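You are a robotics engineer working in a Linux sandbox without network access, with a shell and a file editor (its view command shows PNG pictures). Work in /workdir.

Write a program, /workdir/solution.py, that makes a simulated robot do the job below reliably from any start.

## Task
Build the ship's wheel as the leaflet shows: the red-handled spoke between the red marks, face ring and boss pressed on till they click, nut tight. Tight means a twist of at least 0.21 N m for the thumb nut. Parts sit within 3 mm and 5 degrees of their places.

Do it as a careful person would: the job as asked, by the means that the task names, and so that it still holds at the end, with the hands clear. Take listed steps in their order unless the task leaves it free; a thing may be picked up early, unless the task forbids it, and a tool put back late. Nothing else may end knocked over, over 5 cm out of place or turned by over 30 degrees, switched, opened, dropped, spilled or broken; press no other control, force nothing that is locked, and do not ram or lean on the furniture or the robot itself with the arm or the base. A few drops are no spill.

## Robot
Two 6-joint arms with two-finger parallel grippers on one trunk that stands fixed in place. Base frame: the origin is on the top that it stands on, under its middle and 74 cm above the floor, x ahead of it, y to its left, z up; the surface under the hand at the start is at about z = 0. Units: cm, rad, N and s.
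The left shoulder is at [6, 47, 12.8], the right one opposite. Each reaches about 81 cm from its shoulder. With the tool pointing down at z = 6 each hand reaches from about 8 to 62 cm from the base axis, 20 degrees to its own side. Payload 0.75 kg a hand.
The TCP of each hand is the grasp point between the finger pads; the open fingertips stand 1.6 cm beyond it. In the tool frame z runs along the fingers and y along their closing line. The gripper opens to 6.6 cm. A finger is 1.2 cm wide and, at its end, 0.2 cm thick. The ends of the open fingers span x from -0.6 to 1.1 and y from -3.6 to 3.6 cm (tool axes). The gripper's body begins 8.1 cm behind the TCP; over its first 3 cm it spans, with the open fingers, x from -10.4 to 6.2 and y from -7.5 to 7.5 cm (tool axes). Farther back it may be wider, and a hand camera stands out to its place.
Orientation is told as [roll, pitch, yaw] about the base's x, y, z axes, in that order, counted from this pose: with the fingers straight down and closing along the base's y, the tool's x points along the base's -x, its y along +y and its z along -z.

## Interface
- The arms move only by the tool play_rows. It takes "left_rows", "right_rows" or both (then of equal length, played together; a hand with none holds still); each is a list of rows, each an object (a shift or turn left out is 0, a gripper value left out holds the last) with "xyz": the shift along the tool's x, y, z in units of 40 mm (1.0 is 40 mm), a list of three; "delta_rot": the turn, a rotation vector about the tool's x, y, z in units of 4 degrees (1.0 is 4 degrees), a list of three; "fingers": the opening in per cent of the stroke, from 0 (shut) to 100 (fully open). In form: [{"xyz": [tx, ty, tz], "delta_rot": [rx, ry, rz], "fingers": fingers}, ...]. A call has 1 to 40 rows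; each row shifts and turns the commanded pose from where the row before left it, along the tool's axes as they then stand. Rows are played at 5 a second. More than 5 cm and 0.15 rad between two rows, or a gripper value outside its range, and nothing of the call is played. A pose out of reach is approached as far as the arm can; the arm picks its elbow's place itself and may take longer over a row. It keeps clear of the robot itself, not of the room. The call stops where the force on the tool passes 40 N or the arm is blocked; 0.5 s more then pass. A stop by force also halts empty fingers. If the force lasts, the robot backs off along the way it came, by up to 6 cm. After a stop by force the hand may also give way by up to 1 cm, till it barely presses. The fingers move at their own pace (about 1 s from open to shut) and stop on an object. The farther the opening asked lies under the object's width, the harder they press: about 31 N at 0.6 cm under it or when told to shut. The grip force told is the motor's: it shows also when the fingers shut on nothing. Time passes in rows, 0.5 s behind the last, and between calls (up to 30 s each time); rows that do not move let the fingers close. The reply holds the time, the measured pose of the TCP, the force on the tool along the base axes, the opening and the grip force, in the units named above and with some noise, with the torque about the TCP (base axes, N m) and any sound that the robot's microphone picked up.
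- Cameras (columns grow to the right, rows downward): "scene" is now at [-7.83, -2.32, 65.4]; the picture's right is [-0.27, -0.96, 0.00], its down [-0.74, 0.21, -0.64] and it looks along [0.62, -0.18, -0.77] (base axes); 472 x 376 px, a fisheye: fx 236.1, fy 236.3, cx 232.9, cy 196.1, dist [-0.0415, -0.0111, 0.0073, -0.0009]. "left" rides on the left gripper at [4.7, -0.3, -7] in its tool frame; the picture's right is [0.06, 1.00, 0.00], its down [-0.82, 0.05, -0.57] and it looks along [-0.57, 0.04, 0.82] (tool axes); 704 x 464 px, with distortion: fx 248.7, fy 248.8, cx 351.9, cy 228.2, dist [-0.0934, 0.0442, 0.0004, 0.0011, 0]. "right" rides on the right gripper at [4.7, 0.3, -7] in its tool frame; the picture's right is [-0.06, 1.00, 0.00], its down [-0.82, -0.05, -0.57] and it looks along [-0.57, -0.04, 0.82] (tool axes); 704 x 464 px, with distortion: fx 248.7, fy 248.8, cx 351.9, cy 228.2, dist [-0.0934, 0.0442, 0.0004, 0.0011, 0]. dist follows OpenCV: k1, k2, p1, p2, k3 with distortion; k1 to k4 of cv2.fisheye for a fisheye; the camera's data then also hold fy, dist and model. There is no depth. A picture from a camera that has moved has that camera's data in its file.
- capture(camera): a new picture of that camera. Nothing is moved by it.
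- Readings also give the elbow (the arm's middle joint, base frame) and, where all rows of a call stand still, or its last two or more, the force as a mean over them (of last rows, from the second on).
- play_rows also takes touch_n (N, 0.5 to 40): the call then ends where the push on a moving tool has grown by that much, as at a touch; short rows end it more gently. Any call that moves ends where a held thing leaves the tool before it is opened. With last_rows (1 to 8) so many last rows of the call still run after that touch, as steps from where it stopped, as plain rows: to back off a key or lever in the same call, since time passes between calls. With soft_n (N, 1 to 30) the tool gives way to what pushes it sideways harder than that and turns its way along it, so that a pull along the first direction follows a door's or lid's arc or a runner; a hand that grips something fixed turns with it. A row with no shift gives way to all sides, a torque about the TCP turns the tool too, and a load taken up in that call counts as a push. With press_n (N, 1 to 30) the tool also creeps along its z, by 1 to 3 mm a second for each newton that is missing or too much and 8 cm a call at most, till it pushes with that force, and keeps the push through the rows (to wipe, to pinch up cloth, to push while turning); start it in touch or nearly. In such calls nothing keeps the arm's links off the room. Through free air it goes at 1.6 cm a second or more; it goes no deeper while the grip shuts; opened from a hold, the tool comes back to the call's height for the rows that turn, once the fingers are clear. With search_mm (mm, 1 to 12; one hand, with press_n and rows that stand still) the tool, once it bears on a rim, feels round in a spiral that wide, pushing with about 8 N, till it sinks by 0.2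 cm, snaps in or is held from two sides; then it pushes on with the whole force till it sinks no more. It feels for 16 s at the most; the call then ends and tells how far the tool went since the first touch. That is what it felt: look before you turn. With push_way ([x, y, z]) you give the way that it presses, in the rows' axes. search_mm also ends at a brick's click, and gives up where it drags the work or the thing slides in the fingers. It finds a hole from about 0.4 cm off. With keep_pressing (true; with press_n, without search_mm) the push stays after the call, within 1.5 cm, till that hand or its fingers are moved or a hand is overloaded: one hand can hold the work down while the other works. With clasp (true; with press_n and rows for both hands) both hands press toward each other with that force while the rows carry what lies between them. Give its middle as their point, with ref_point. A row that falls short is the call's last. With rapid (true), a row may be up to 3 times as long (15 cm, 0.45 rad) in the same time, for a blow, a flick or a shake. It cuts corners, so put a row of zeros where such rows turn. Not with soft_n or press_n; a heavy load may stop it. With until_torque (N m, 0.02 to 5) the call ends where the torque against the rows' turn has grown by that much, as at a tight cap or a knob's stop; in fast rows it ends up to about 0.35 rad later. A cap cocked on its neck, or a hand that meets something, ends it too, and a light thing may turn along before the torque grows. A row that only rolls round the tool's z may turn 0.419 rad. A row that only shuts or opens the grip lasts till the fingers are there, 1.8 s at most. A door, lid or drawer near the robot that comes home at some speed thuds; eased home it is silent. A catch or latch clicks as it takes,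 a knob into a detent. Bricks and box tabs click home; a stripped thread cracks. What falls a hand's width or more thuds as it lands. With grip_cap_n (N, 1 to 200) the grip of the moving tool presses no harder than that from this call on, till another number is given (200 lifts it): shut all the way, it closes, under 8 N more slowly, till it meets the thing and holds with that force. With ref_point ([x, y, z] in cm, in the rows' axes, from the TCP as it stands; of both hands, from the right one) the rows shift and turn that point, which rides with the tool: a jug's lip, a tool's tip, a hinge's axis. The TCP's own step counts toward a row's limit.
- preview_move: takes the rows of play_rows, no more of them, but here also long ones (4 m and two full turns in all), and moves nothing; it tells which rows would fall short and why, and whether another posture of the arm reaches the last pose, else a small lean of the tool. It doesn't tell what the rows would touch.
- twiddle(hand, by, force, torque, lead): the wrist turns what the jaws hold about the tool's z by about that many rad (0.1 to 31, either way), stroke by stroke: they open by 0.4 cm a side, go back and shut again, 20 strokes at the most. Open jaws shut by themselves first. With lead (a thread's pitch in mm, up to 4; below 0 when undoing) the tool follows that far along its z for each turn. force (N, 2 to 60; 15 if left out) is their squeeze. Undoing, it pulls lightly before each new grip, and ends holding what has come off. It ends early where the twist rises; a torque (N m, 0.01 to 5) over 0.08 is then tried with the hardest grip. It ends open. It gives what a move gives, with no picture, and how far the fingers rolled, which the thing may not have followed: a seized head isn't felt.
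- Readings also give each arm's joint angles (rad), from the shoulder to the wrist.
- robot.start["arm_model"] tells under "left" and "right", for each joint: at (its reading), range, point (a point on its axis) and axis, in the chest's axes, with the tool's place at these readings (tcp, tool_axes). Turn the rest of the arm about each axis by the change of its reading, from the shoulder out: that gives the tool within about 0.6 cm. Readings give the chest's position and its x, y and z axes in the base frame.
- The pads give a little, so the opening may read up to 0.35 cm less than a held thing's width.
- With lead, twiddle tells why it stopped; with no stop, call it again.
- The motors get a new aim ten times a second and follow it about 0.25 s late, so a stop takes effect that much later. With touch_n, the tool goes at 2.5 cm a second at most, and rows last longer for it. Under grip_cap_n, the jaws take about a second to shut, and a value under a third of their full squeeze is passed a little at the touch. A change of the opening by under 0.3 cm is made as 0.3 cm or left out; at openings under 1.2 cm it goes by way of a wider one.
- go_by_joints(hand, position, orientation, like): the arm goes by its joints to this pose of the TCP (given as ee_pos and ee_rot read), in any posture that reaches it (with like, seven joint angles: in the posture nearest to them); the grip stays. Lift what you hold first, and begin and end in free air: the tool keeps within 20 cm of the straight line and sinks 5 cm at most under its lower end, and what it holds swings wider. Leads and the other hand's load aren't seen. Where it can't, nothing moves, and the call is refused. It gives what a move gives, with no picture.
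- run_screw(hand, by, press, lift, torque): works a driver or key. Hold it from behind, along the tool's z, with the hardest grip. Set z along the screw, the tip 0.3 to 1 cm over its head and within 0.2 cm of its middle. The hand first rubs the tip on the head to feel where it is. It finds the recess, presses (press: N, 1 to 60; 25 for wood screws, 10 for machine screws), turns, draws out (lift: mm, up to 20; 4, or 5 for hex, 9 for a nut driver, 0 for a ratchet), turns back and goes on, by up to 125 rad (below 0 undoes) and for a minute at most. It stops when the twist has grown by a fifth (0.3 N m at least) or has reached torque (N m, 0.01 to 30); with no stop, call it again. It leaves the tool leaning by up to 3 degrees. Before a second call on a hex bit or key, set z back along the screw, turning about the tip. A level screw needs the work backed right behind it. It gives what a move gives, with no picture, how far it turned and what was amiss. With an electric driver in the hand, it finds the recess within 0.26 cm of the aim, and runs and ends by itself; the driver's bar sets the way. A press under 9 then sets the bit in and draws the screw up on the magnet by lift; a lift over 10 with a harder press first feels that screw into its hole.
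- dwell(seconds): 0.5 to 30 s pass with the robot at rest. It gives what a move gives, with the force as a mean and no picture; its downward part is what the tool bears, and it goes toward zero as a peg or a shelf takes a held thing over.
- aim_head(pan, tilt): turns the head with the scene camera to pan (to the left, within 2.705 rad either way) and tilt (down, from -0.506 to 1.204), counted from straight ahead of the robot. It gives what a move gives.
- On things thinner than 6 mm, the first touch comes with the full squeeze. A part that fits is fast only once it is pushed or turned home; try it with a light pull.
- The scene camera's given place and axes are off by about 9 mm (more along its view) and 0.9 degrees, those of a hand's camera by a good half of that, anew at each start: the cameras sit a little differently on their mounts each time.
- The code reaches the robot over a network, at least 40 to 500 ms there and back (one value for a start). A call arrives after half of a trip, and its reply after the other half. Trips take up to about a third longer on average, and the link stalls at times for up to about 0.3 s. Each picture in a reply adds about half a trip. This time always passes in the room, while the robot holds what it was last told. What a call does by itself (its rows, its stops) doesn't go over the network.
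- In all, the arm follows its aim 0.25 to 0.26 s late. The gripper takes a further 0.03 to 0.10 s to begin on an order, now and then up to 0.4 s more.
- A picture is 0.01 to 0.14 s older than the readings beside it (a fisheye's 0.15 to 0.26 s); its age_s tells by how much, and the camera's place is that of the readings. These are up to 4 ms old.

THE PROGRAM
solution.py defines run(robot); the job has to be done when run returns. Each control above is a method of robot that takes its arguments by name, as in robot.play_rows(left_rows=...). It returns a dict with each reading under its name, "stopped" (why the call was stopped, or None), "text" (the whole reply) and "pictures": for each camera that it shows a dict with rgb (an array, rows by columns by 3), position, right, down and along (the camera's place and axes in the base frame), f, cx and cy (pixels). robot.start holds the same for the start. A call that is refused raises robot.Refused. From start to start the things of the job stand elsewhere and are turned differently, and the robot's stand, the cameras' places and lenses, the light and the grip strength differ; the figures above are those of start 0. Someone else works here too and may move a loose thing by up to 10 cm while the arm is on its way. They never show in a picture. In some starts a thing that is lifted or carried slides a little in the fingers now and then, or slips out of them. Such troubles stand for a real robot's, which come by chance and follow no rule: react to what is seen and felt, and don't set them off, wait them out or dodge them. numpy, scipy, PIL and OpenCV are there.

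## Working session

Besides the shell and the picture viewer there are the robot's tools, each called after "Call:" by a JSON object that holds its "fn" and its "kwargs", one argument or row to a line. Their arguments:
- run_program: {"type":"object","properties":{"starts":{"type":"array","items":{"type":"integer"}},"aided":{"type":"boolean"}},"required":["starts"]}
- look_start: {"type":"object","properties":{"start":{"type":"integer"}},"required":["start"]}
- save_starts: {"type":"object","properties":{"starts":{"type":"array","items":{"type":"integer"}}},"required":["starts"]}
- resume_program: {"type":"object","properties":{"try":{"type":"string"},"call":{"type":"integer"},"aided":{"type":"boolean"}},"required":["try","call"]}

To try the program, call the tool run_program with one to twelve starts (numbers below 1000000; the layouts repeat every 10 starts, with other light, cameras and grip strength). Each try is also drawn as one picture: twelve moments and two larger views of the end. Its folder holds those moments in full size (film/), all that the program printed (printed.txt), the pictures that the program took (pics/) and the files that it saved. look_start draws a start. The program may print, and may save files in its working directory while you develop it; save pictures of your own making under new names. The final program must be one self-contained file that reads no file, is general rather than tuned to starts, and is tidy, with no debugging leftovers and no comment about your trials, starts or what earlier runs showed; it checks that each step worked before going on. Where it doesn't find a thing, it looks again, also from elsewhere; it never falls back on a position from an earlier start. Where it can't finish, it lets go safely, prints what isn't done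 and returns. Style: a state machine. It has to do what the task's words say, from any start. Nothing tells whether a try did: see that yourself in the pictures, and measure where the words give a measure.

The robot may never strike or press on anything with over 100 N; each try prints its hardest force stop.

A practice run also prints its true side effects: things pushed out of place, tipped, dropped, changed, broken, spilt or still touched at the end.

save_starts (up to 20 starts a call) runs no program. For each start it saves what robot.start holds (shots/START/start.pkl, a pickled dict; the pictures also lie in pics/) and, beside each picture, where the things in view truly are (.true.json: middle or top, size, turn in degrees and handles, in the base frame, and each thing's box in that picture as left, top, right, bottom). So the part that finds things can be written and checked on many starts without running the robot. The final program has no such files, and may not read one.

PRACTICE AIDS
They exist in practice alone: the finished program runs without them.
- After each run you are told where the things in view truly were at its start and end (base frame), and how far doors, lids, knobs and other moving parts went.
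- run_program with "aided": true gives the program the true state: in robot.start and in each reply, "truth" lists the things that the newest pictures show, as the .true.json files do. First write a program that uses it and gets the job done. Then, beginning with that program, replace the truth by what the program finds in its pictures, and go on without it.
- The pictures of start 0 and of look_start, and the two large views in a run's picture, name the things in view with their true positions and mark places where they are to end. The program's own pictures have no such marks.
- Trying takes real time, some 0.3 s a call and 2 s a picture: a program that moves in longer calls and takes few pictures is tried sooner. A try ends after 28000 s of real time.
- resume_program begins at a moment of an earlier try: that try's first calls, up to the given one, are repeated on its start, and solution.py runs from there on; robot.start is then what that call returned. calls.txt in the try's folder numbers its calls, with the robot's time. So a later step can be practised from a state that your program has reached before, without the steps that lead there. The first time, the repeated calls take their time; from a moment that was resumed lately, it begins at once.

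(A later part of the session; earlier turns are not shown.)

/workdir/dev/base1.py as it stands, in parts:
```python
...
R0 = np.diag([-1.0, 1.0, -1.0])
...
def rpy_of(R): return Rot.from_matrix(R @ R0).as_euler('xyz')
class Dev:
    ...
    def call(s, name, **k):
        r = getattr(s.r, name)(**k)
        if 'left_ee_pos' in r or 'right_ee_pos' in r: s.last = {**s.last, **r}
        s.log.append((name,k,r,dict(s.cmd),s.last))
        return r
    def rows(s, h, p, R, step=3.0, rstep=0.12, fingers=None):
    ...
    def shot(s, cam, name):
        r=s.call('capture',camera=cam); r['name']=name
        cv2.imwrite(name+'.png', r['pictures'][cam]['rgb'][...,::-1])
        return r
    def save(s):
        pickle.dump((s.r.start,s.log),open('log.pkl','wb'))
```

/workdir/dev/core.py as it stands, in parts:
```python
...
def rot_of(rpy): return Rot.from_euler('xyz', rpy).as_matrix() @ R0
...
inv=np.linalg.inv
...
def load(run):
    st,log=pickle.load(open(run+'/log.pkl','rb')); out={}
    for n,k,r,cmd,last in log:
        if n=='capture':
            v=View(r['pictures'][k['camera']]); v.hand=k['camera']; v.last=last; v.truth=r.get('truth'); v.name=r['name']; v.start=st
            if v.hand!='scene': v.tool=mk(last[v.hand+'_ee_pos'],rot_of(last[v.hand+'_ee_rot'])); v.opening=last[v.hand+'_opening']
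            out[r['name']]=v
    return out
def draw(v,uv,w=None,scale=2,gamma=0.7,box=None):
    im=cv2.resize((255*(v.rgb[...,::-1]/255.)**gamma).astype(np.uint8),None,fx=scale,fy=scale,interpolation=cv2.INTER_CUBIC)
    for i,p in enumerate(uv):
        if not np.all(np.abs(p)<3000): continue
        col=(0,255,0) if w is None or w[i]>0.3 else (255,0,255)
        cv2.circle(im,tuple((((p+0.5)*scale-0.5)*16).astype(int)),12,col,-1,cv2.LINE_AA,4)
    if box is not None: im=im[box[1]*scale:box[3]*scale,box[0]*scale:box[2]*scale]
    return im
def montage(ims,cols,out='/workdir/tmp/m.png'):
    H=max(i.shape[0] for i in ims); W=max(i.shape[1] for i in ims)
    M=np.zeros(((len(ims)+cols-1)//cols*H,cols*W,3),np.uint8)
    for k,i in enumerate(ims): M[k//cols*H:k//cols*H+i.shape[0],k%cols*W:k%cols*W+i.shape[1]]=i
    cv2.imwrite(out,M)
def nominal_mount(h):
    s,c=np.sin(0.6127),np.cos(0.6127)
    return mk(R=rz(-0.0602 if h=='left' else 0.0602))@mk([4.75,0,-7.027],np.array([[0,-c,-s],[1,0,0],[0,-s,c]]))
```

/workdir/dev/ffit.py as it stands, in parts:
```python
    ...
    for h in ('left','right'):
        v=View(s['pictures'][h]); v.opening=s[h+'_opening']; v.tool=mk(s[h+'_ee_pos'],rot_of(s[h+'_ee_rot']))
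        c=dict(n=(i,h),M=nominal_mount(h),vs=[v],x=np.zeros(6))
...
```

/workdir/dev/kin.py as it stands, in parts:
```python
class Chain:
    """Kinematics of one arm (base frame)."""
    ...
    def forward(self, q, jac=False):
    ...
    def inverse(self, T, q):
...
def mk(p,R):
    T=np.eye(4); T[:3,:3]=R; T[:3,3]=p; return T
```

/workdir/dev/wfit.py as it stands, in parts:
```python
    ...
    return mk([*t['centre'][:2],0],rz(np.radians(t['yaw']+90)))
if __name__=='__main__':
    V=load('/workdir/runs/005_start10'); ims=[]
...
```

View /workdir/tmp/m.png

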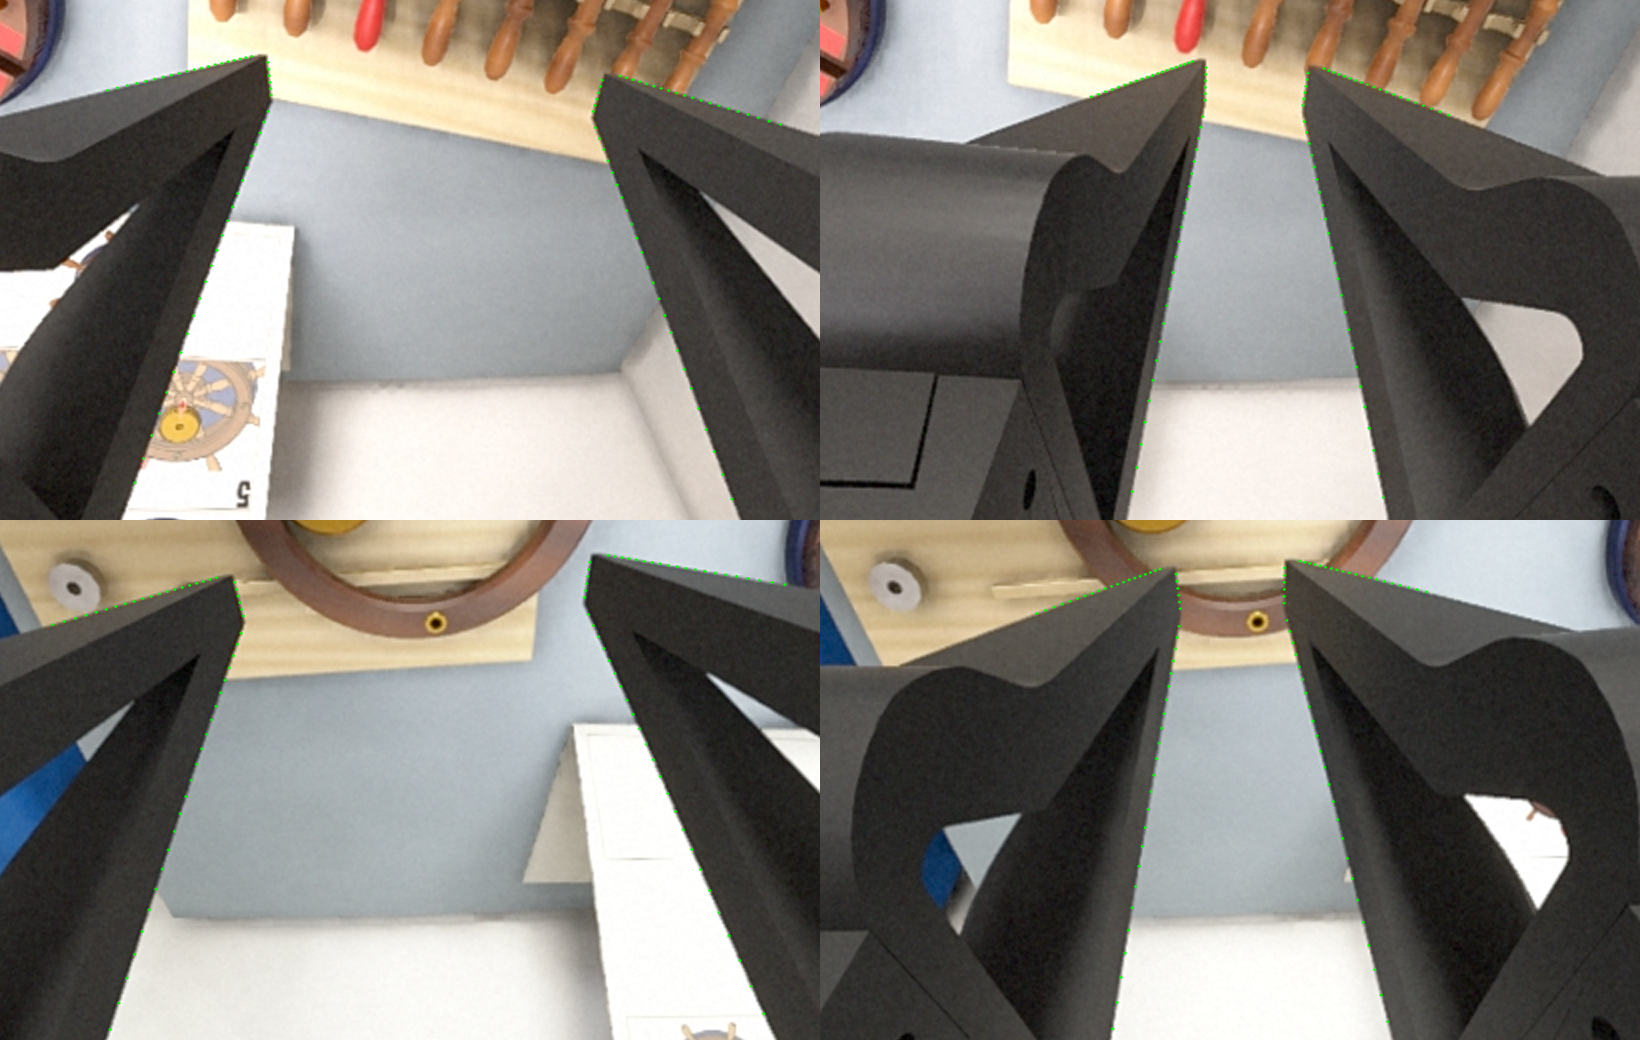

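```bash
cd /workdir/dev; cat > sag.py <<'E'
from models import *
exec(open('kin.py').read().split('def mk')[0])
for run in ('005_start10','005_start8'):
  st,log=pickle.load(open(f'/workdir/runs/{run}/log.pkl','rb'))
  for h in ('left','right'):
    C=Chain(st['arm_model'][h],np.array(st['chest position'])); prev=C.at; rows=[]
    for n,k,r,cmd,last in log:
        if n=='go_by_joints' and k['hand']==h:
            qr=np.array(last[h+'_joint angles'])[C.LIVE]
            q=C.inverse(mk(last[h+'_ee_pos'],rot_of(last[h+'_ee_rot'])),qr); qc=C.inverse(mk(k['position'],rot_of(k['orientation'])),qr)
            T,J=C.forward(q,True); rows.append(np.r_[(qc-q)*1000,q-prev,J[2],q]); prev=q
    A=np.array(rows)
    if run.endswith('8') and h=='left': print(np.c_[A[:,:6].round(1),A[:,6:12].round(2),A[:,13:15].round(0)])
    for j in range(6):
        up=A[:,6+j]>0.02; dn=A[:,6+j]<-0.02
        print(run[-2:],h,j,'up %.1f±%.1f  down %.1f±%.1f'%(np.median(A[up,j]),A[up,j].std(),np.median(A[dn,j]),A[dn,j].std()),end=' | ' if j%3<2 else '\n')
E
python3 sag.py
```

```text
10 left 0 up 4.9±1.1  down -4.0±1.7 | 10 left 1 up -4.1±2.3  down -44.2±7.6 | 10 left 2 up 4.4±3.5  down -15.0±3.7
10 left 3 up 5.5±2.8  down -8.1±2.7 | 10 left 4 up 4.9±2.8  down -8.5±5.4 | 10 left 5 up 5.7±2.0  down -4.6±2.5
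10 right 0 up 4.2±1.1  down -4.3±1.2 | 10 right 1 up -0.6±71.6  down -42.5±7.1 | 10 right 2 up 1.8±6.0  down -18.8±162.5
10 right 3 up 7.7±8.2  down -6.7±3.2 | 10 right 4 up 8.1±74.7  down -4.8±4.3 | 10 right 5 up 5.3±2.3  down -4.7±12.3
[[  -4.4   -26.4     2.7    -1.9    -3.1    -1.1    -0.43   -0.47    0.81    0.     -0.32   -0.43  -30.    -29.  ]
 [   3.3   232.7  -508.3    42.9   241.     82.6     0.28    1.13   -1.51    0.27    0.55    0.4   -52.    -24.  ]
 [   2.8   -46.4     0.8    -4.4    -1.3    -2.9     0.12   -0.29    0.78   -0.26   -0.65    0.02  -51.    -29.  ]
 [   4.5   -48.3    12.1   -13.3   -12.5     8.6     0.28   -0.22    0.33   -0.45   -0.2     0.41  -48.    -30.  ]
 [  -2.5    -6.8   -13.2     0.9     2.3    -3.6    -0.27    0.19   -0.33    0.45    0.2    -1.2   -52.    -29.  ]
 [   4.2   -10.7    -6.     -2.9    -1.5    -8.4    -0.      0.     -0.      0.      0.     -0.79  -52.    -29.  ]
 [  -3.2   -38.5     1.9     6.7    -3.5    -5.6    -0.19   -0.38    0.61    0.38   -0.51   -0.39  -46.    -33.  ]
 [   4.5    -0.4   -23.1   -10.2    12.2    -3.5     0.34    0.47   -0.98   -0.66    0.88   -0.32  -52.    -28.  ]
 [  -4.    -47.9     4.1     5.8    -5.5    -2.4    -0.14   -0.06    0.37    0.27   -0.37   -0.09  -51.    -28.  ]
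 [   4.    -46.1     3.3    -9.4    -2.8    -8.      0.14   -0.17    0.07   -0.27   -0.     -0.52  -50.    -31.  ]
 [  -2.9    -2.5   -17.2     4.5     0.5    -5.6    -0.14    0.11   -0.03    0.27   -0.01   -0.18  -51.    -29.  ]
 [   3.4   -41.4     2.7    -6.3    -5.9    -2.5     0.04   -0.28    0.28   -0.1    -0.26   -0.71  -49.    -34.  ]
 [  -3.8    -1.2   -20.      5.8     9.     -4.8    -0.05    0.27   -0.26    0.1     0.24   -0.08  -51.    -29.  ]
 [  -2.3   -39.2    -1.9     3.5    -1.5     3.9    -0.1    -0.24    0.22    0.18   -0.2     5.34  -49.    -34.  ]
 [   2.7    -4.7   -15.4    -4.7     6.      6.4     0.08    0.25   -0.23   -0.17    0.2     0.13  -51.    -29.  ]
 [  -3.9   -46.4    -7.7     7.8    -0.7    -6.9    -0.15   -0.03   -0.1     0.29    0.14   -0.95  -51.    -29.  ]
 [   6.     -3.2    -2.7   -11.1    -0.7     8.7     0.14    0.03    0.07   -0.28   -0.12    0.14  -51.    -29.  ]
 [  -2.9   -28.4     3.4     0.3     1.4    -6.8    -0.4    -0.78    0.7    -0.01    0.1    -1.19  -30.    -29.  ]]
t8 left 0 up 3.7±1.0  down -3.2±0.7 | t8 left 1 up -2.5±82.6  down -43.8±7.5 | t8 left 2 up 2.7±3.8  down -17.2±172.3
t8 left 3 up 5.8±12.7  down -9.4±3.1 | t8 left 4 up 6.0±82.7  down -3.3±3.6 | t8 left 5 up 8.6±30.3  down -5.2±2.2
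t8 right 0 up 3.5±0.8  down -3.6±2.0 | t8 right 1 up -3.3±2.7  down -46.5±9.1 | t8 right 2 up 1.1±1.8  down -20.0±5.2
t8 right 3 up 6.7±4.6  down -7.4±3.0 | t8 right 4 up 6.7±3.4  down -0.7±2.4 | t8 right 5 up 2.2±3.4  down -5.8±3.4
```

```bash
cd /workdir/dev; python3 - <<'E'
import pickle
st,log=pickle.load(open('/workdir/runs/003_start0/log.pkl','rb'))
for i in (6,8):
    r=log[i][2]; print({k:v for k,v in r.items() if not k.startswith(('left_','right_','chest','head','truth','text'))}); print([l for l in r['text'].split('\n') if not l.startswith(('left_','right_','chest','head'))])
st,log=pickle.load(open('/workdir/runs/005_start8/log.pkl','rb'))
r=log[2][2]; print([l for l in r['text'].split('\n') if not l.startswith(('left_','right_','chest','head'))]); print(log[3][2]['truth'][:1], log[3][2]['taken'])
E
ls -l --time-style=full-iso /workdir/runs/005_start*/{solution.py,log.pkl,film.png}; du -sh /workdir/runs/*; df -h /workdir | tail -1
```

```text
{'stopped': None, 'time': 10.1, 'right hand out of reach, approached as far as the arm can': 'row 6 (row 6: the arm is stretched; short by 2.6 cm and 0.0 rad)', "right joints allow a turn about the tool's z of": [2.094, -4.014], 'pictures': {}}
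['time: 10.1', 'right hand out of reach, approached as far as the arm can: row 6 (row 6: the arm is stretched; short by 2.6 cm and 0.0 rad)', "right joints allow a turn about the tool's z of: [2.094, -4.014]"]
{'stopped': None, 'time': 11.6, 'right hand out of reach, approached as far as the arm can': 'row 1 (row 1: the arm is stretched; short by 0.9 cm and 0.0 rad)', "right joints allow a turn about the tool's z of": [2.094, -4.014], 'pictures': {}}
['time: 11.6', 'right hand out of reach, approached as far as the arm can: row 1 (row 1: the arm is stretched; short by 0.9 cm and 0.0 rad)', "right joints allow a turn about the tool's z of: [2.094, -4.014]"]
['time: 5.2']
[{'name': 'wheel back', 'centre': [32.4, 2.8, 3.1], 'size': [20.0, 20.0, 6.2], 'yaw': -35.0, 'tilt': 0, 'foot_top_z': [0.0, 6.2]}] 
-rw-r--r-- 1 agent agent  1342166 1970-01-01 00:00:00.000000000 +0000 /workdir/runs/005_start10/film.png
-rw-r--r-- 1 agent agent 48931289 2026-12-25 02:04:42.679472050 +0000 /workdir/runs/005_start10/log.pkl
-rw-r--r-- 1 agent agent     3787 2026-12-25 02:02:56.585787577 +0000 /workdir/runs/005_start10/solution.py
-rw-r--r-- 1 agent agent  1293126 1970-01-01 00:00:00.000000000 +0000 /workdir/runs/005_start8/film.png
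-rw-r--r-- 1 agent agent 43994684 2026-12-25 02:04:28.803472050 +0000 /workdir/runs/005_start8/log.pkl
-rw-r--r-- 1 agent agent     3787 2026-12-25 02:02:58.332008838 +0000 /workdir/runs/005_start8/solution.py
1.1M	/workdir/runs/002_start1
40M	/workdir/runs/003_start0
7.4M	/workdir/runs/004_start0
92M	/workdir/runs/005_start10
87M	/workdir/runs/005_start8
/dev/vda        252G  1.7G   80G   3% /
```

```bash
cd /workdir; cat > dev/e4.py <<'E'
def run(robot):
    d=Dev(robot)
    T={t['name']:t for t in robot.start['truth']}
    def go(h,p,R):
        d.call('go_by_joints',hand=h,position=list(p),orientation=rpy_of(R).tolist()); d.call('dwell',seconds=0.8)
    def view(h,name,target,yaw,tilt,dist,ang=0.4):
        R=Rot.from_euler('z',yaw).as_matrix()@Rot.from_euler('y',tilt).as_matrix()@R0
        cam=np.array(target)-dist*R@np.array([-np.sin(ang),0,np.cos(ang)])
        p=cam-R@np.array([4.7,0,-7]); p[2]=max(p[2],7.2+3*abs(tilt))
        try: go(h,p+[0,0,8],R); go(h,p+[0,0,0.5],R)
        except robot.Refused as e:
            print('refused',name,e); return
        d.shot(h,name)
    go('left',[30,30,22],R0); go('right',[30,-30,22],R0)
    for h in ('left','right'):
        for f in (30,100):
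            d.call('play_rows',**{h+'_rows':[{'fingers':f}]*6}); d.shot(h,f'f_{h}_{f}')
    S=T['red handled spoke']['centre']
    for i,(y,t,r) in enumerate(((0,.3,20),(0,0.3,12),(1.57,.3,13),(1.57,0,13),(-1.57,.3,13),(.8,.2,13),(-2.9,.2,13))):
        view('left',f's_{i}',S,y,t,r)
    for i,(y,t,r) in enumerate(((0,.3,22),(0,0,15),(1.57,.3,18),(-1.57,0,16),(.8,-.5,18),(-.8,-.5,18))):
        view('right',f'r_{i}',T['face ring']['centre'],y,t,r)
    for n,k in (('thumb nut','n'),('red boss','b'),('hub plate','p')):
        for i,(y,t,r) in enumerate(((0,.3,11),(1.,0,11),(0,-.6,12))):
            view('right',f'{k}_{i}',T[n]['centre'],y,t,r,0.5)
    d.save()
E
cat dev/base1.py dev/e4.py > solution.py
```

```text
(no output)
```

Call:
{"fn": "run_program", "kwargs": {
  "starts": [10],
  "aided": true
}}

```text
start 10: the program ran to its end; ended at 159 s after 122 calls; force stops 0; side effects: none; picture: runs/006_start10/film.png
truly, at the start (base frame, cm): wheel back middle [21.1, -0.9, 3.1], turned 152.0 degrees; red handled spoke middle [30.1, 30.9, 2.3], turned -87.0 degrees; spoke middle [30.3, 27.1, 2.3], turned -87.0 degrees; spoke middle [30.5, 23.3, 2.3], turned -87.0 degrees; spoke middle [29.2, 49.8, 2.3], turned -87.0 degrees; spoke middle [29.4, 46.0, 2.3], turned -87.0 degrees; spoke middle [29.5, 42.3, 2.3], turned -87.0 degrees; spoke middle [29.7, 38.5, 2.3], turned -87.0 degrees; spoke middle [29.9, 34.7, 2.3], turned -87.0 degrees; hub plate middle [28.6, -31.7, 1.4], turned -88.0 degrees; face ring middle [27.1, -30.9, 2.2], turned 16.0 degrees; thumb nut middle [33.8, -47.0, 1.4], turned -88.0 degrees; red boss middle [24.9, -49.0, 1.8], turned 179.0 degrees; leaflet middle [55.0, -2.3, 13.3], turned -91.0 degrees; wheel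 parts board middle [29.3, 36.6, 1.3], turned -87.0 degrees; wheel parts board middle [28.8, -35.7, 0.8], turned -88.0 degrees
truly, at the end (base frame, cm): wheel back middle [21.1, -0.9, 3.1], turned 152.0 degrees; red handled spoke middle [30.1, 30.9, 2.3], turned -87.0 degrees; spoke middle [30.3, 27.1, 2.3], turned -87.0 degrees; spoke middle [30.5, 23.3, 2.3], turned -87.0 degrees; spoke middle [29.2, 49.8, 2.3], turned -87.0 degrees; spoke middle [29.4, 46.0, 2.3], turned -87.0 degrees; spoke middle [29.5, 42.3, 2.3], turned -87.0 degrees; spoke middle [29.7, 38.5, 2.3], turned -87.0 degrees; spoke middle [29.9, 34.7, 2.3], turned -87.0 degrees; hub plate middle [28.6, -31.7, 1.4], turned -88.0 degrees; face ring middle [27.1, -30.9, 2.2], turned 16.0 degrees; thumb nut middle [33.8, -47.0, 1.4], turned -88.0 degrees; red boss middle [24.9, -49.0, 1.8], turned 179.0 degrees; wheel parts board middle [29.3, 36.6, 1.3], turned -87.0 degrees; wheel parts board middle [28.8, -35.7, 0.8], turned -88.0 degrees; leaflet middle [55.0, -2.3, 13.3], turned -91.0 degrees
truly, parts that move: left small pail handle turns from 0 (shut) to 266 (open) degrees: -0 at the start, -0 to -0 on the way, -0 at the end
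```

```bash
cd /workdir/runs/006_start10; python3 -c "
import sys; sys.path.insert(0,'/workdir/dev')
from core import *
V=load('.')
ims=[draw(V[n],[],scale=3,gamma=0.9,box=(200,90,510,270)) for n in ('s_2','s_4')]+[draw(V[n],[],scale=2,gamma=0.8,box=(120,60,585,330)) for n in ('r_4','r_2')]
A=[draw(V[f'{k}_{i}'],[],scale=2,gamma=0.9,box=(275,130,430,270)) for k in 'nbp' for i in (0,2)]
ims+=[np.hstack(A[:3]),np.hstack(A[3:])]
montage(ims,2)"
```

```text
(no output)
```

View /workdir/tmp/m.png

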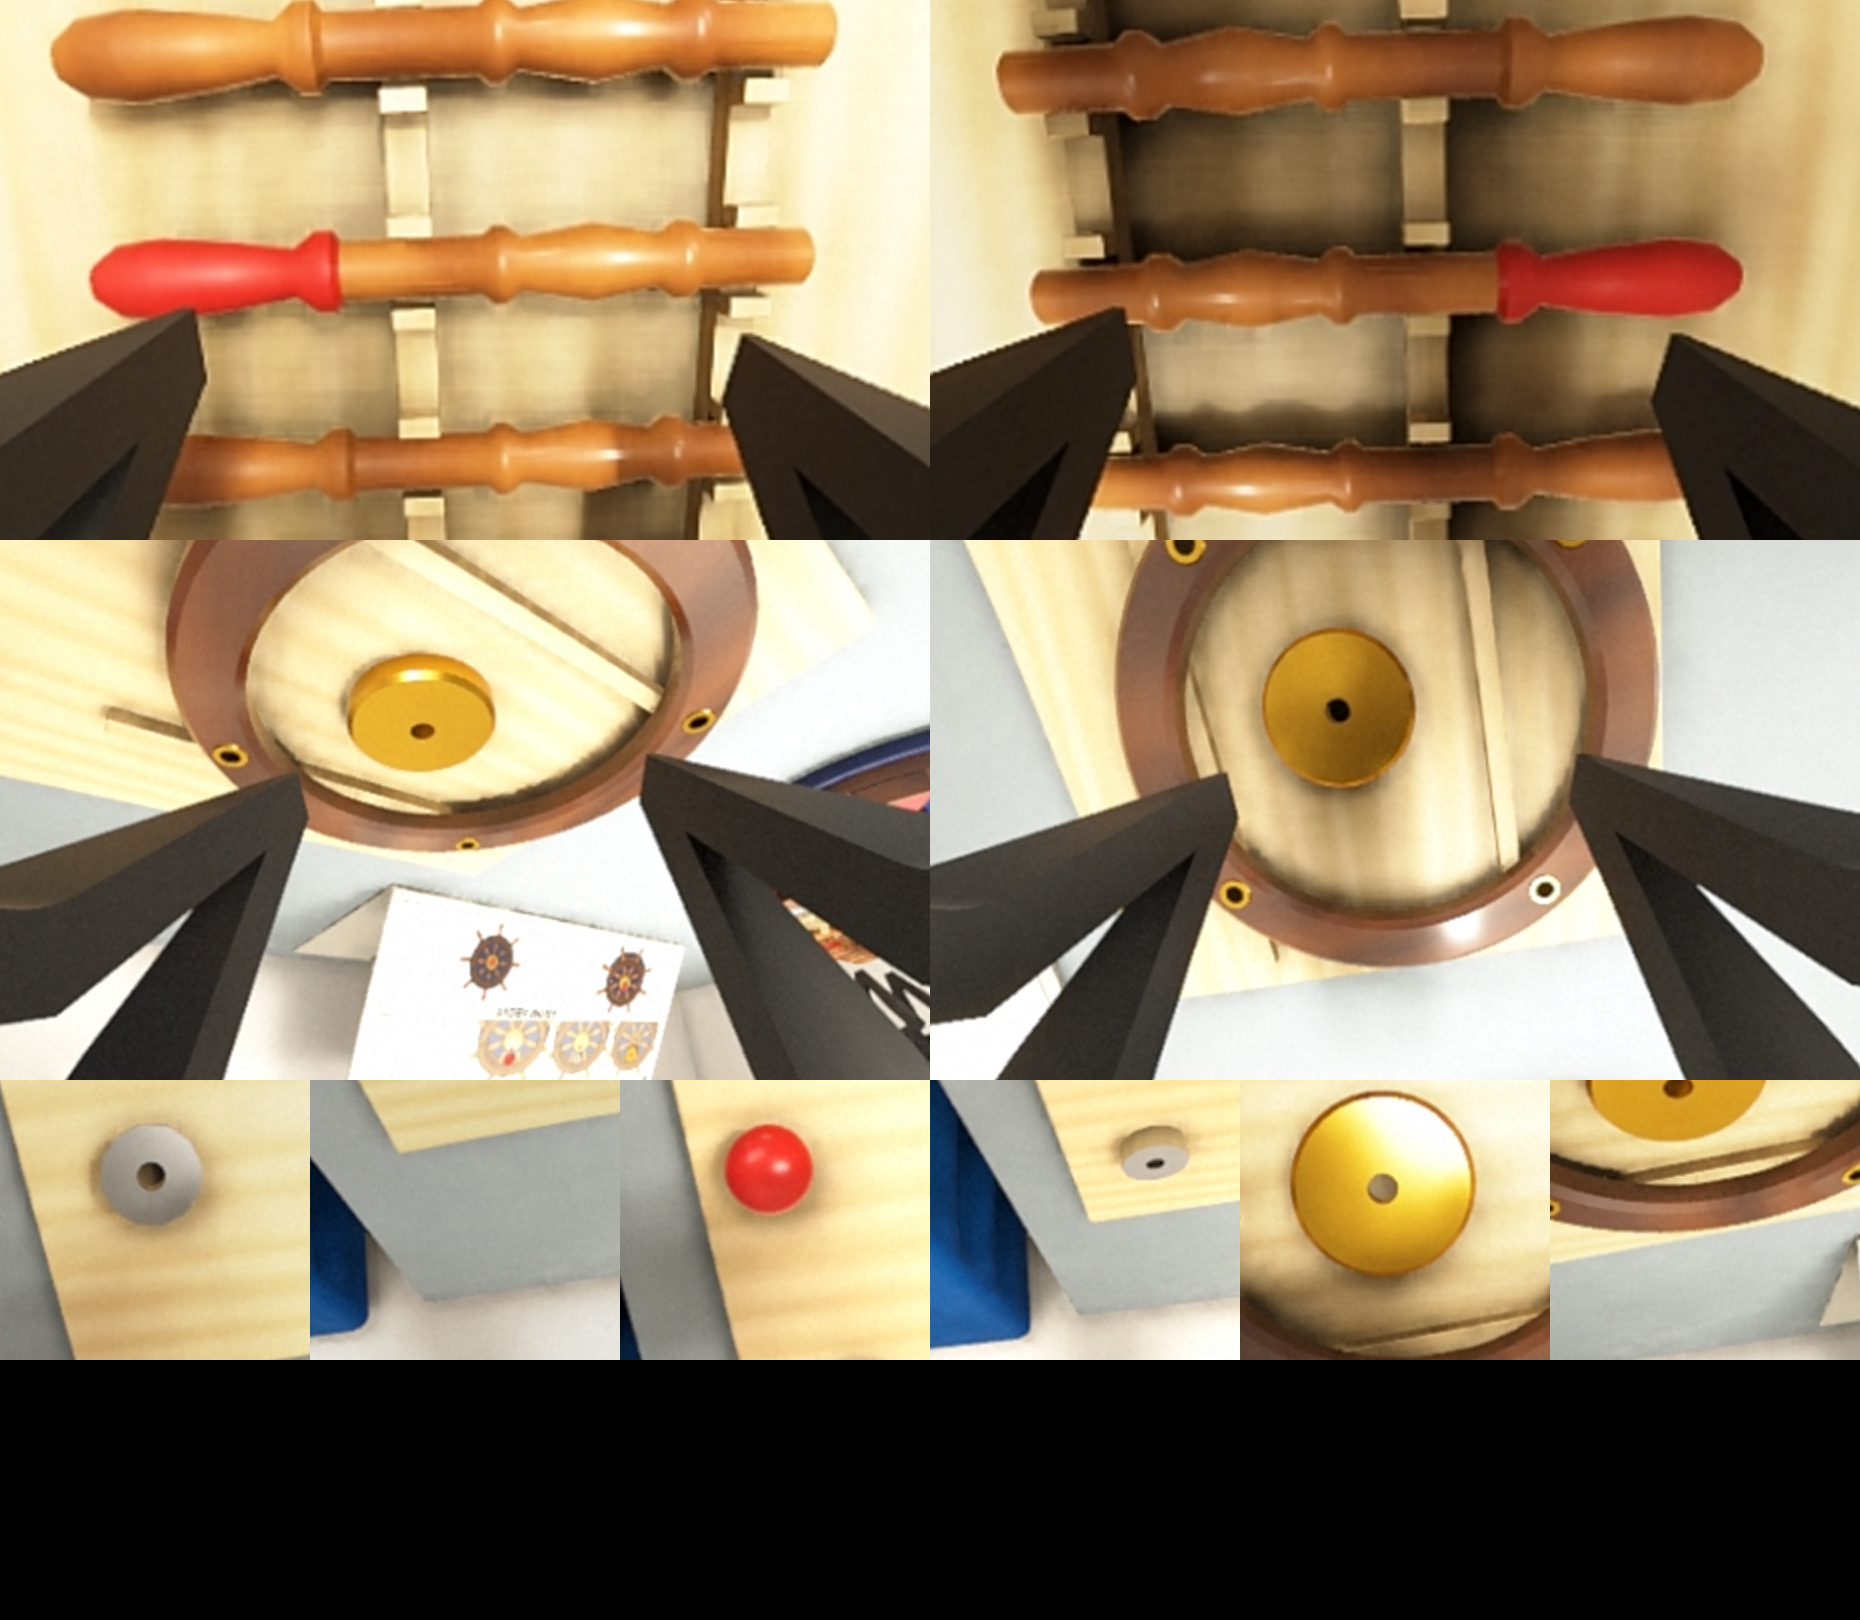

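```bash
mkdir -p /workdir/src; cd /workdir/src; cat > a_geometry.py <<'E'
"""Builds the ship's wheel: spokes, face ring, hub plate, thumb nut and boss.

The parts are found by fitting models of their edges to the pictures. The same fits calibrate each
arm and its camera. A state machine takes the leaflet's steps in order and checks each of them.
Lengths are in cm, angles in rad; a pose is a 4 x 4 matrix, in the base frame unless named otherwise.
"""
import cv2
import numpy as np
from numpy.linalg import inv, norm
from scipy.spatial.transform import Rotation

PI = np.pi
UP = np.array([0.0, 0.0, 1.0])
DOWNWARD = np.diag([-1.0, 1.0, -1.0])


class Trouble(Exception):
    """A step did not go as planned."""


# ---------------------------------------------------------------- geometry

def pose(position=(0, 0, 0), rotation=np.eye(3)):
    result = np.eye(4)
    result[:3, :3], result[:3, 3] = rotation, position
    return result


def turn(vector):
    return cv2.Rodrigues(np.array(vector, float))[0]


def turn_z(angle):
    return turn([0, 0, angle])


def turn_vector(rotation):
    return Rotation.from_matrix(rotation).as_rotvec()


def nudge(six):
    return pose(six[:3], turn(six[3:6]))


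def shifted(frame, shift):
    return pose(shift) @ frame


def difference(goal, now):
    """Shift and turn, along the base axes, that lead from one pose to another."""
    return np.r_[goal[:3, 3] - now[:3, 3], turn_vector(goal[:3, :3] @ now[:3, :3].T)]


def carry(frame, points):
    return np.asarray(points) @ frame[:3, :3].T + frame[:3, 3]


def unit(vectors):
    return vectors / np.maximum(norm(vectors, axis=-1, keepdims=True), 1e-9)


def heading(angle):
    return np.array([np.cos(angle), np.sin(angle), 0.0])


def bearing(vector):
    return np.arctan2(vector[1], vector[0])


def wrap(angle, period=2 * PI):
    return (angle + period / 2) % period - period / 2


def turn_between(start, end):
    axis = np.cross(start, end)
    return turn(unit(axis) * np.arctan2(norm(axis), np.dot(start, end)))


def tool_axes(yaw, pitch=0.0):
    """Fingers down, the camera looking along yaw; a positive pitch makes it look more steeply down."""
    return turn_z(yaw) @ turn([0, pitch, 0]) @ DOWNWARD


def slopes(function, at, step=1e-4):
    value = function(at)
    return value, np.array([(function(at + step * e) - value) / step for e in np.eye(len(at))]).T
E
cat > b_view.py <<'E'


# ---------------------------------------------------------------- pictures

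class View:
    """A picture with its lens, its camera's pose and a mask of what is hidden in it."""

    def __init__(self, picture):
        self.image = cv2.GaussianBlur(picture["rgb"].astype(np.float32), (0, 0), 0.7)
        self.size = np.array(self.image.shape[1::-1])
        self.focus = np.array([picture["f"], picture.get("fy", picture["f"])])
        self.centre = np.array([picture["cx"], picture["cy"]])
        self.dist = np.array(picture.get("dist", np.zeros(5)), float)
        self.fisheye = picture.get("model") == "fisheye"
        axes = np.array([picture["right"], picture["down"], picture["along"]]).T
        self.pose = pose(picture["position"], Rotation.from_matrix(axes).as_matrix())
        self.hidden = np.zeros(self.image.shape[:2], np.uint8)
        self.tool = None

    @property
    def eye(self):
        return self.pose[:3, 3]

    def project(self, points):
        local = (points - self.eye) @ self.pose[:3, :3]
        flat = np.clip(local[..., :2] / np.maximum(local[..., 2:], 0.05), -8, 8)
        r2, k = (flat ** 2).sum(-1, keepdims=True), self.dist
        if self.fisheye:
            radius = np.sqrt(r2) + 1e-9
            angle = np.arctan(radius)
            bent = flat * angle * np.polyval([k[3], k[2], k[1], k[0], 1], angle ** 2) / radius
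        else:
            x, y = flat[..., :1], flat[..., 1:]
            bent = flat * (1 + r2 * (k[0] + r2 * (k[1] + r2 * k[4])))
            bent += np.concatenate([2 * k[2] * x * y + k[3] * (r2 + 2 * x * x),
                                    2 * k[3] * x * y + k[2] * (r2 + 2 * y * y)], -1)
        return bent * self.focus + self.centre

    def ray(self, pixel):
        """The direction in which a pixel looks."""
        flat = ((np.asarray(pixel, float) - self.centre) / self.focus).reshape(1, 1, 2)
        if self.fisheye:
            flat = cv2.fisheye.undistortPoints(flat, np.eye(3), self.dist)
        else:
            flat = cv2.undistortPointsIter(flat, np.eye(3), self.dist, None, None, (3, 30, 1e-8))
        return self.pose[:3, :3] @ unit(np.r_[flat.ravel(), 1])

    def sample(self, pixels, image=None):
        grid = np.clip(pixels, -9, 9999).reshape(len(pixels), -1, 2).astype(np.float32)
        values = cv2.remap(self.image if image is None else image, grid, None, cv2.INTER_LINEAR,
                           borderMode=cv2.BORDER_REPLICATE)
        return values.reshape(pixels.shape[:-1] + values.shape[2:])

    def shows(self, pixels):
        inside = np.all((pixels > 2) & (pixels < self.size - 3), -1)
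        return inside & (self.sample(pixels, self.hidden) == 0)

    def colours(self, points):
        """The colours at those of the points that are in sight."""
        pixels = self.project(np.reshape(points, (-1, 3)))
        return self.sample(pixels)[self.shows(pixels)]

    def hide(self, pixels, margin=3):
        corners = np.clip(pixels, -5000, 5000).round().astype(np.int32)
        cv2.fillPoly(self.hidden, [corners], 255)
        cv2.polylines(self.hidden, [corners], True, 255, 2 * margin + 1)

    def from_above(self, middle, half, cell):
        """The picture laid onto the level plane through middle: colours, what is in sight, and the places."""
        steps = np.arange(-half, half + cell / 2, cell)
        places = np.stack([*np.meshgrid(steps, steps, indexing="ij"), np.zeros((len(steps),) * 2)], -1) + middle
        pixels = self.project(places)
        return self.sample(pixels), self.shows(pixels), places

    def place_edges(self, frame, outline):
        """Pixels and normals of an outline (rows of point and tangent) that stands at frame."""
        pixels = self.project(carry(frame, outline[:, :3]))
        along = unit(self.project(carry(frame, outline[:, :3] + 0.01 * outline[:, 3:])) - pixels)
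        return pixels, along[:, ::-1] * [1, -1]

    def find_edges(self, pixels, normals, reach, darker_ahead=False):
        """The likeliest edge on each normal: its pixel and its contrast."""
        steps = np.arange(-reach - 1.5, reach + 1.6, 0.5)
        line = pixels[:, None] + steps[:, None] * normals[:, None]
        beside = 1.2 * normals[:, None, ::-1] * [1, -1]
        colour = (self.sample(line - beside) + self.sample(line) + self.sample(line + beside)) / 3
        change = (colour[:, 3:-1] - colour[:, 1:-3] + colour[:, 4:] - colour[:, :-4]) / 3
        steps = steps[2:-2]
        strength = np.sqrt((change ** 2).mean(-1) + 3 * change.var(-1))
        if darker_ahead:
            strength *= change.sum(-1) < 0
        contrast = strength / (colour[:, 2:-2].mean(-1) + 30)
        peaks = (strength[:, 1:-1] >= strength[:, 2:]) & (strength[:, 1:-1] > strength[:, :-2])
        score = peaks * np.sqrt(contrast[:, 1:-1]) * np.exp(-0.75 * (steps[1:-1] / reach) ** 2)
        each, best = np.arange(len(pixels)), score.argmax(1) + 1
        before, top, after = (strength[each, best + i] for i in (-1, 0, 1))
        offset = steps[best] + 0.5 * np.clip(0.5 * (before - after) / np.minimum(before - 2 * top + after, -1e-6),
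                                             -0.5, 0.5)
        return pixels + offset[:, None] * normals, contrast[each, best] * (score.max(1) > 0)


class Fit:
    """A model's pose in a picture, the share of its outline found there, and the count of points in sight."""

    def __init__(self, frame, quality=0.0, count=0, found=None):
        self.pose, self.quality, self.count, self.found = frame, quality, count, found

    def good(self, quality=0.6, count=25):
        return self.quality >= quality and self.count >= count


def edge_weights(contrast, misses, reach):
    return np.minimum(contrast / 0.08, 1) * (contrast > 0.015) / (1 + (misses / (0.3 * reach)) ** 2) ** 2


def fit_outline(view, model, guess, spread, reaches=(7, 5, 3, 2, 2), expected=None):
    """Moves a model onto the picture's edges. spread is the doubt of the expected pose, along its own axes."""
    frame, expected = guess, guess if expected is None else expected
    firmness = 1 / np.asarray(spread, float) ** 2
    for reach in reaches:
        outline = model.outline(carry(inv(frame), view.eye))
        pixels, normals = view.place_edges(frame, outline)
        seen = view.shows(pixels)
        if seen.sum() < 8:
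            return Fit(guess)
        points, normals = outline[seen, :3], normals[seen]
        targets, contrast = view.find_edges(pixels[seen], normals, reach)
        for _ in range(3):
            misses, by_shift = slopes(
                lambda shift: ((view.project(carry(frame, points + shift)) - targets) * normals).sum(1), np.zeros(3))
            slope = np.c_[by_shift, np.cross(points, by_shift)]
            weights = edge_weights(contrast, misses, reach)
            away = inv(expected) @ frame
            away = np.r_[away[:3, 3], turn_vector(away[:3, :3])]
            frame = frame @ nudge(-np.linalg.solve(slope.T @ (slope * weights[:, None]) + np.diag(firmness),
                                                   slope.T @ (weights * misses) + firmness * away))
    found = (np.abs(misses) < 0.9) & (contrast > 0.02)
    if DEBUG: DEBUG.fit(view, frame, points, found, type(model).__name__)  #DBG
    return Fit(frame, found.mean(), len(found), points[found])


def search_outline(view, model, guesses, reach, keep=1):
    """Slides each guess across the picture by up to reach pixels; gives those that meet the most edges."""
    level = np.log(cv2.GaussianBlur(view.image, (0, 0), 0.8) + 25)
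    gx, gy = cv2.Sobel(level, -1, 1, 0) / 8, cv2.Sobel(level, -1, 0, 1) / 8
    xx, xy, yy = ((a * b).mean(2) + 3 * ((a * b).mean(2) - a.mean(2) * b.mean(2))
                  for a, b in ((gx, gx), (gx, gy), (gy, gy)))
    across = [np.minimum(np.sqrt(np.abs(c * c * xx + 2 * c * s * xy + s * s * yy)), 0.06).astype(np.float32)
              for c, s, _ in map(heading, np.arange(8) * PI / 8)]
    maps = [cv2.GaussianBlur(across[i] - 0.7 * across[(i + 4) % 8], (0, 0), 1.3) * (view.hidden == 0)
            for i in range(8)]
    maps = np.pad(maps, ((0, 0), (reach, reach), (reach, reach)))
    results = []
    for guess in guesses:
        outline = model.outline(carry(inv(guess), view.eye))
        pixels, normals = view.place_edges(guess, outline[::1 + len(outline) // 250])
        seen = np.all((pixels > 0) & (pixels < view.size - 1), -1)
        if seen.sum() < 8:
            continue
        bins = np.round(bearing(normals[seen].T) / PI * 8).astype(int) % 8
        score = sum(maps[b, y:y + 2 * reach + 1:2, x:x + 2 * reach + 1:2]
                    for b, (x, y) in zip(bins, pixels[seen].round().astype(int))) / len(pixels)
        row, column = np.unravel_index(score.argmax(), score.shape)
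        middle = pixels[seen].mean(0)
        start, end = view.ray(middle), view.ray(middle + [2 * column - reach, 2 * row - reach])
        swung = pose(view.eye, turn_between(start, end)) @ pose(-view.eye) @ guess
        results.append((score.max(), swung))
    return [frame for _, frame in sorted(results, key=lambda result: -result[0])[:keep]]
E
cat > c_models.py <<'E'


# ---------------------------------------------------------------- models of the parts

def line_edge(start, end, count):
    start, end = np.array(start, float), np.array(end, float)
    shares = np.arange(1, count + 1)[:, None] / (count + 1)
    return np.c_[start + shares * (end - start), np.tile(unit(end - start), (count, 1))]


def arc_edge(radius, height, count, start=0.0, end=2 * PI, middle=(0, 0)):
    angles = start + (end - start) * (np.arange(count) + 0.5) / count
    cos, sin = np.cos(angles), np.sin(angles)
    return np.c_[middle[0] + radius * cos, middle[1] + radius * sin, np.full(count, height), -sin, cos, 0 * cos]


def unobstructed(outline, eye, filled, distances):
    """The part of an outline from which the way to the eye is free."""
    ways = outline[:, None, :3] + distances[:, None] * unit(eye - outline[:, :3])[:, None]
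    return outline[~filled(ways).any(1)]


class Turned:
    """A part turned about its z, given by its section (radius, height).

    Its outline is made of its creases (circles), the given further edges and, where it is smooth, its silhouette.
    """
    CELL = 0.02

    def __init__(self, section, creases, spacing, smooth=False, further=()):
        self.section = np.array(section, float)
        self.radius, self.height = self.section.max(0)
        self.fixed = np.vstack([arc_edge(r, z, max(12, int(2 * PI * r / spacing))) for r, z in creases] + list(further))
        solid = np.zeros((int(self.height / self.CELL) + 9, int(self.radius / self.CELL) + 9), np.uint8)
        both_sides = np.vstack([self.section, self.section[::-1] * [-1, 1]]) if smooth else self.section
        cv2.fillPoly(solid, [(both_sides / self.CELL + [0, 4]).round().astype(np.int32)], 1)
        self.solid = cv2.erode(solid, np.ones((5, 5), np.uint8)).astype(bool)
        self.skin = np.zeros((0, 4))
        if smooth:
            for start, end in zip(self.section[:-1], self.section[1:]):
                if end[1] > start[1]:
                    count = max(1, round(norm(end - start) / spacing))
                    places = start + (np.arange(count)[:, None] + 0.5) / count * (end - start)
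                    self.skin = np.vstack([self.skin, np.c_[places, np.tile(unit(end - start)[::-1] * [1, -1],
                                                                            (count, 1))]])

    def filled(self, points):
        rows = np.clip(points[..., 2] / self.CELL + 4.5, 0, len(self.solid) - 1).astype(int)
        columns = np.minimum(norm(points[..., :2], axis=-1) / self.CELL + 0.5, self.solid.shape[1] - 1).astype(int)
        return self.solid[rows, columns]

    def outline(self, eye):
        edges = [self.fixed]
        r, z, outward, upward = self.skin.T
        cosine = (r + upward / outward * (z - eye[2])) / max(norm(eye[:2]), 1e-6)
        for side in (1, -1):
            angles = bearing(eye) + side * np.arccos(np.clip(cosine, -1, 1))
            points = np.c_[r * np.cos(angles), r * np.sin(angles), z]
            normals = np.c_[outward * np.cos(angles), outward * np.sin(angles), upward]
            edges.append(np.c_[points, unit(np.cross(normals, eye - points))][np.abs(cosine) < 1])
        return unobstructed(np.vstack(edges), eye, self.filled, np.geomspace(0.08, 3, 16))

    def hide_in(self, view, frame):
        """Masks the part in a view, so that its edges are not taken for those of another."""
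        for start, end in zip(self.section[:-1], self.section[1:]):
            count = 48 if self.radius > 5 else 16
            circles = [view.project(carry(frame, arc_edge(r, z, count)[:, :3])) for r, z in (start, end)]
            if self.radius > 5:
                for i in range(count):
                    view.hide(np.array([circles[0][i - 1], circles[0][i], circles[1][i], circles[1][i - 1]]), 2)
            else:
                view.hide(cv2.convexHull(np.vstack(circles).astype(np.float32))[:, 0], 2)
E
cat > ../dev/lathe.py <<'E'
import sys; sys.path.insert(0,'/workdir/dev')
import pickle, core
DEBUG=None
for f in ('a_geometry','b_view','c_models'): exec(open(f'/workdir/src/{f}.py').read())
np.set_printoptions(precision=3, suppress=True, linewidth=200)
st,log=pickle.load(open('/workdir/runs/006_start10/log.pkl','rb'))
TR={}
for t in st['truth']: TR.setdefault(t['name'],[]).append(t)
MX={'left':[.406,-.237,.594,-.0083,-.0064,0],'right':[-.359,-.165,-.141,.002,-.0014,-.004]}
DQ={'left':np.radians([-0.234,-0.089,-0.455,-0.088,0.801,-1.868]),'right':np.radians([0.029,-0.351,-0.056,2.345,-2.136,3.871])}
Rot=Rotation
exec(open('/workdir/dev/kin.py').read())
V={}
for n,k,r,cmd,last in log:
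    if n=='capture':
        h=k['camera']; v=View(r['pictures'][h]); v.rgb=r['pictures'][h]['rgb']; C=Chain(st['arm_model'][h],np.array(st['chest position'])); M=core.nominal_mount(h)
        q=C.inverse(v.pose@inv(M),np.array(last[h+'_joint angles'])[C.LIVE]); x=np.array(MX[h])
        v.tool=C.forward(q+DQ[h]); v.pose=v.tool@pose(M[:3,3]+x[:3],turn(x[3:])@M[:3,:3]); V[r['name']]=v
        o=last[h+'_opening']/2
        for s in (1,-1): v.hide(v.project(carry(v.tool,[(-2.57,s*(o+.67),-5),(-.17,s*o,1.6),(.81,s*o,1.6),(.81,s*(o+.2),1.6),(1.57,s*(o+1.86),-2.2),(1.57,s*(o+5),-2.2),(1.57,s*(o+9),-2.2),(-2.57,s*(o+9),-5),(-2.57,s*(o+4),-5)])))
def show(v,frame,model,box,scale=3):
    E=model.outline(carry(inv(frame),v.eye)); uv=v.project(carry(frame,E[:,:3])); c=uv[v.shows(uv)].mean(0).astype(int)
    x0,y0=max(0,c[0]-box[0]),max(0,c[1]-box[1])
    return core.draw(v,uv[v.shows(uv)],scale=scale,gamma=.8,box=(x0,y0,x0+2*box[0],y0+2*box[1]))
def bundle(make,p,obs,reaches,prior,spread):
    p=np.array(p,float); p0=p.copy()
    for reach in reaches:
        m=make(p); ms=[make(p+e*0.02) for e in np.eye(len(p))]; A=np.diag(1/np.array(prior)**2); b=A@(p-p0); qs=[]
        for o in obs:
            v=o[0]; F=fit_outline(v,m,o[1],spread,(reach,),o[2]); o[1]=fr=F.pose; qs.append(F.quality)
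            if F.quality<.4: continue
            eye=carry(inv(fr),v.eye); global unobstructed; keep=unobstructed; Ev=m.outline(eye)
            unobstructed=lambda o,*a:o
            E=m.outline(eye); uv,n=v.place_edges(fr,Ev); ok=v.shows(uv); Ev,uv,n=Ev[ok],uv[ok],n[ok]; t,c=v.find_edges(uv,n,reach)
            r=((uv-t)*n).sum(1); Jp=[]
            for mm in ms:
                E2=mm.outline(eye); u2,n2=v.place_edges(fr,E2)
                i=np.argmin(((Ev[:,None,:3]-E2[None,:,:3])**2).sum(-1),1)
                Jp.append(np.clip(((u2[i]-uv)*n).sum(1)/0.02,-60,60))
            unobstructed=keep
            Jp=np.array(Jp).T; _,G=slopes(lambda s:((v.project(carry(fr,Ev[:,:3]+s))-t)*n).sum(1),np.zeros(3)); Jx=np.c_[G,np.cross(Ev[:,:3],G)]
            w=edge_weights(c,r,reach); H=Jx.T@(Jx*w[:,None])+np.diag(1/np.array(spread)**2); B=Jx.T@(Jp*w[:,None])
            A+=Jp.T@(Jp*w[:,None])-B.T@np.linalg.solve(H,B); b+=Jp.T@(w*r)
        p-=np.linalg.solve(A,b)
    print(p,np.round(qs,2)); return p
if __name__=='__main__':
    Z=[0,2.0,2.25,2.45,2.75,3.3,4.05,4.8,5.3,5.6,5.75,6.0,8.62,8.62,9.0,9.35,10.2,11.2,12.0,12.6,13.1]
    R=[.52,.52,.68,.68,.5,.6,.68,.6,.5,.66,.66,.52,.52,.72,.72,.46,.55,.68,.72,.6,.25]
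    def make(p):
        r=p[:21].copy(); z=p[21:].copy(); z[13]=z[12]
        sec=[(0,0)]+list(zip(r,z))+[(0,z[-1])]
        return Turned(sec,[(r[0],0),(r[13],z[13]),(r[-1],z[-1])],0.12,True)
    m=make(np.r_[R,Z]); obs=[]
    for n,v in V.items():
        if n[0]!='s': continue
        for t in TR['spoke']+TR['red handled spoke']:
            d=heading(np.radians(t['yaw']+90)); fr=pose(np.array(t['centre'])-6.55*d,np.c_[UP,np.cross(d,UP),d])
            uv=v.project(carry(fr,[[0,0,z] for z in (0,3,6,9,13)]))
            if v.shows(uv).sum()<4 or abs(t['centre'][1]-30.9)>4: continue
            g=search_outline(v,m,[fr],14)[0]; obs.append([v,g,g])
    p=bundle(make,np.r_[R,Z],obs,(4,3,3,2,2,2),[.3]*21+[1e-4]+[.1]*19+[1e-4],[.3,.5,.5,.03,.02,.01])
    for o in obs: print(carry(o[1],[0,0,6.55]),o[1][:3,2],end=';')
    m=make(p); core.montage([show(o[0],o[1],m,(150,50)) for o in obs[6:14]],2)
E
cd ../dev; export OMP_NUM_THREADS=1 OPENBLAS_NUM_THREADS=1; time python3 lathe.py
```

```text
[ 0.511  0.561  0.707  0.704  0.498  0.593  0.711  0.569  0.504  0.731  0.706  0.537  0.549  0.714  0.726  0.435  0.558  0.672  0.723  0.632  0.36  -0.     1.931  2.195  2.427  2.763  3.299  3.984
  4.801  5.288  5.612  5.738  6.023  8.691  8.62   8.994  9.441 10.22  11.176 11.917 12.654 13.1  ] [0.79 0.94 0.84 0.94 0.93 0.94 0.88 0.93 0.96 0.92 0.94 0.91 0.91 0.92 0.95 0.82 0.93 0.89]
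[30.166 26.976  2.536] [0.998 0.058 0.015];[29.746 34.667  2.496] [0.998 0.054 0.013];[29.954 30.816  2.529] [0.998 0.056 0.016];[30.199 27.044  2.623] [0.998 0.06  0.016];[29.758 34.717  2.509] [0.998 0.054 0.012];[29.971 30.862  2.573] [0.998 0.058 0.023];[30.298 27.057  2.698] [0.998 0.058 0.02 ];[30.058 30.879  2.671] [0.998 0.053 0.027];[30.228 27.036  2.655] [0.998 0.055 0.023];[30.01  30.865  2.622] [0.999 0.048 0.022];[29.723 34.775  2.582] [0.998 0.056 0.014];[29.936 30.966  2.594] [0.998 0.057 0.013];[30.252 27.043  2.62 ] [0.998 0.056 0.01 ];[29.813 34.726  2.545] [0.999 0.051 0.012];[30.018 30.876  2.597] [0.998 0.053 0.021];[30.27  27.155  2.664] [0.998 0.058 0.014];[29.807 34.78   2.671] [0.998 0.05  0.022];[30.027 30.979  2.676] [0.998 0.055 0.022];
real	0m22.762s
user	0m21.850s
sys	0m0.924s
```

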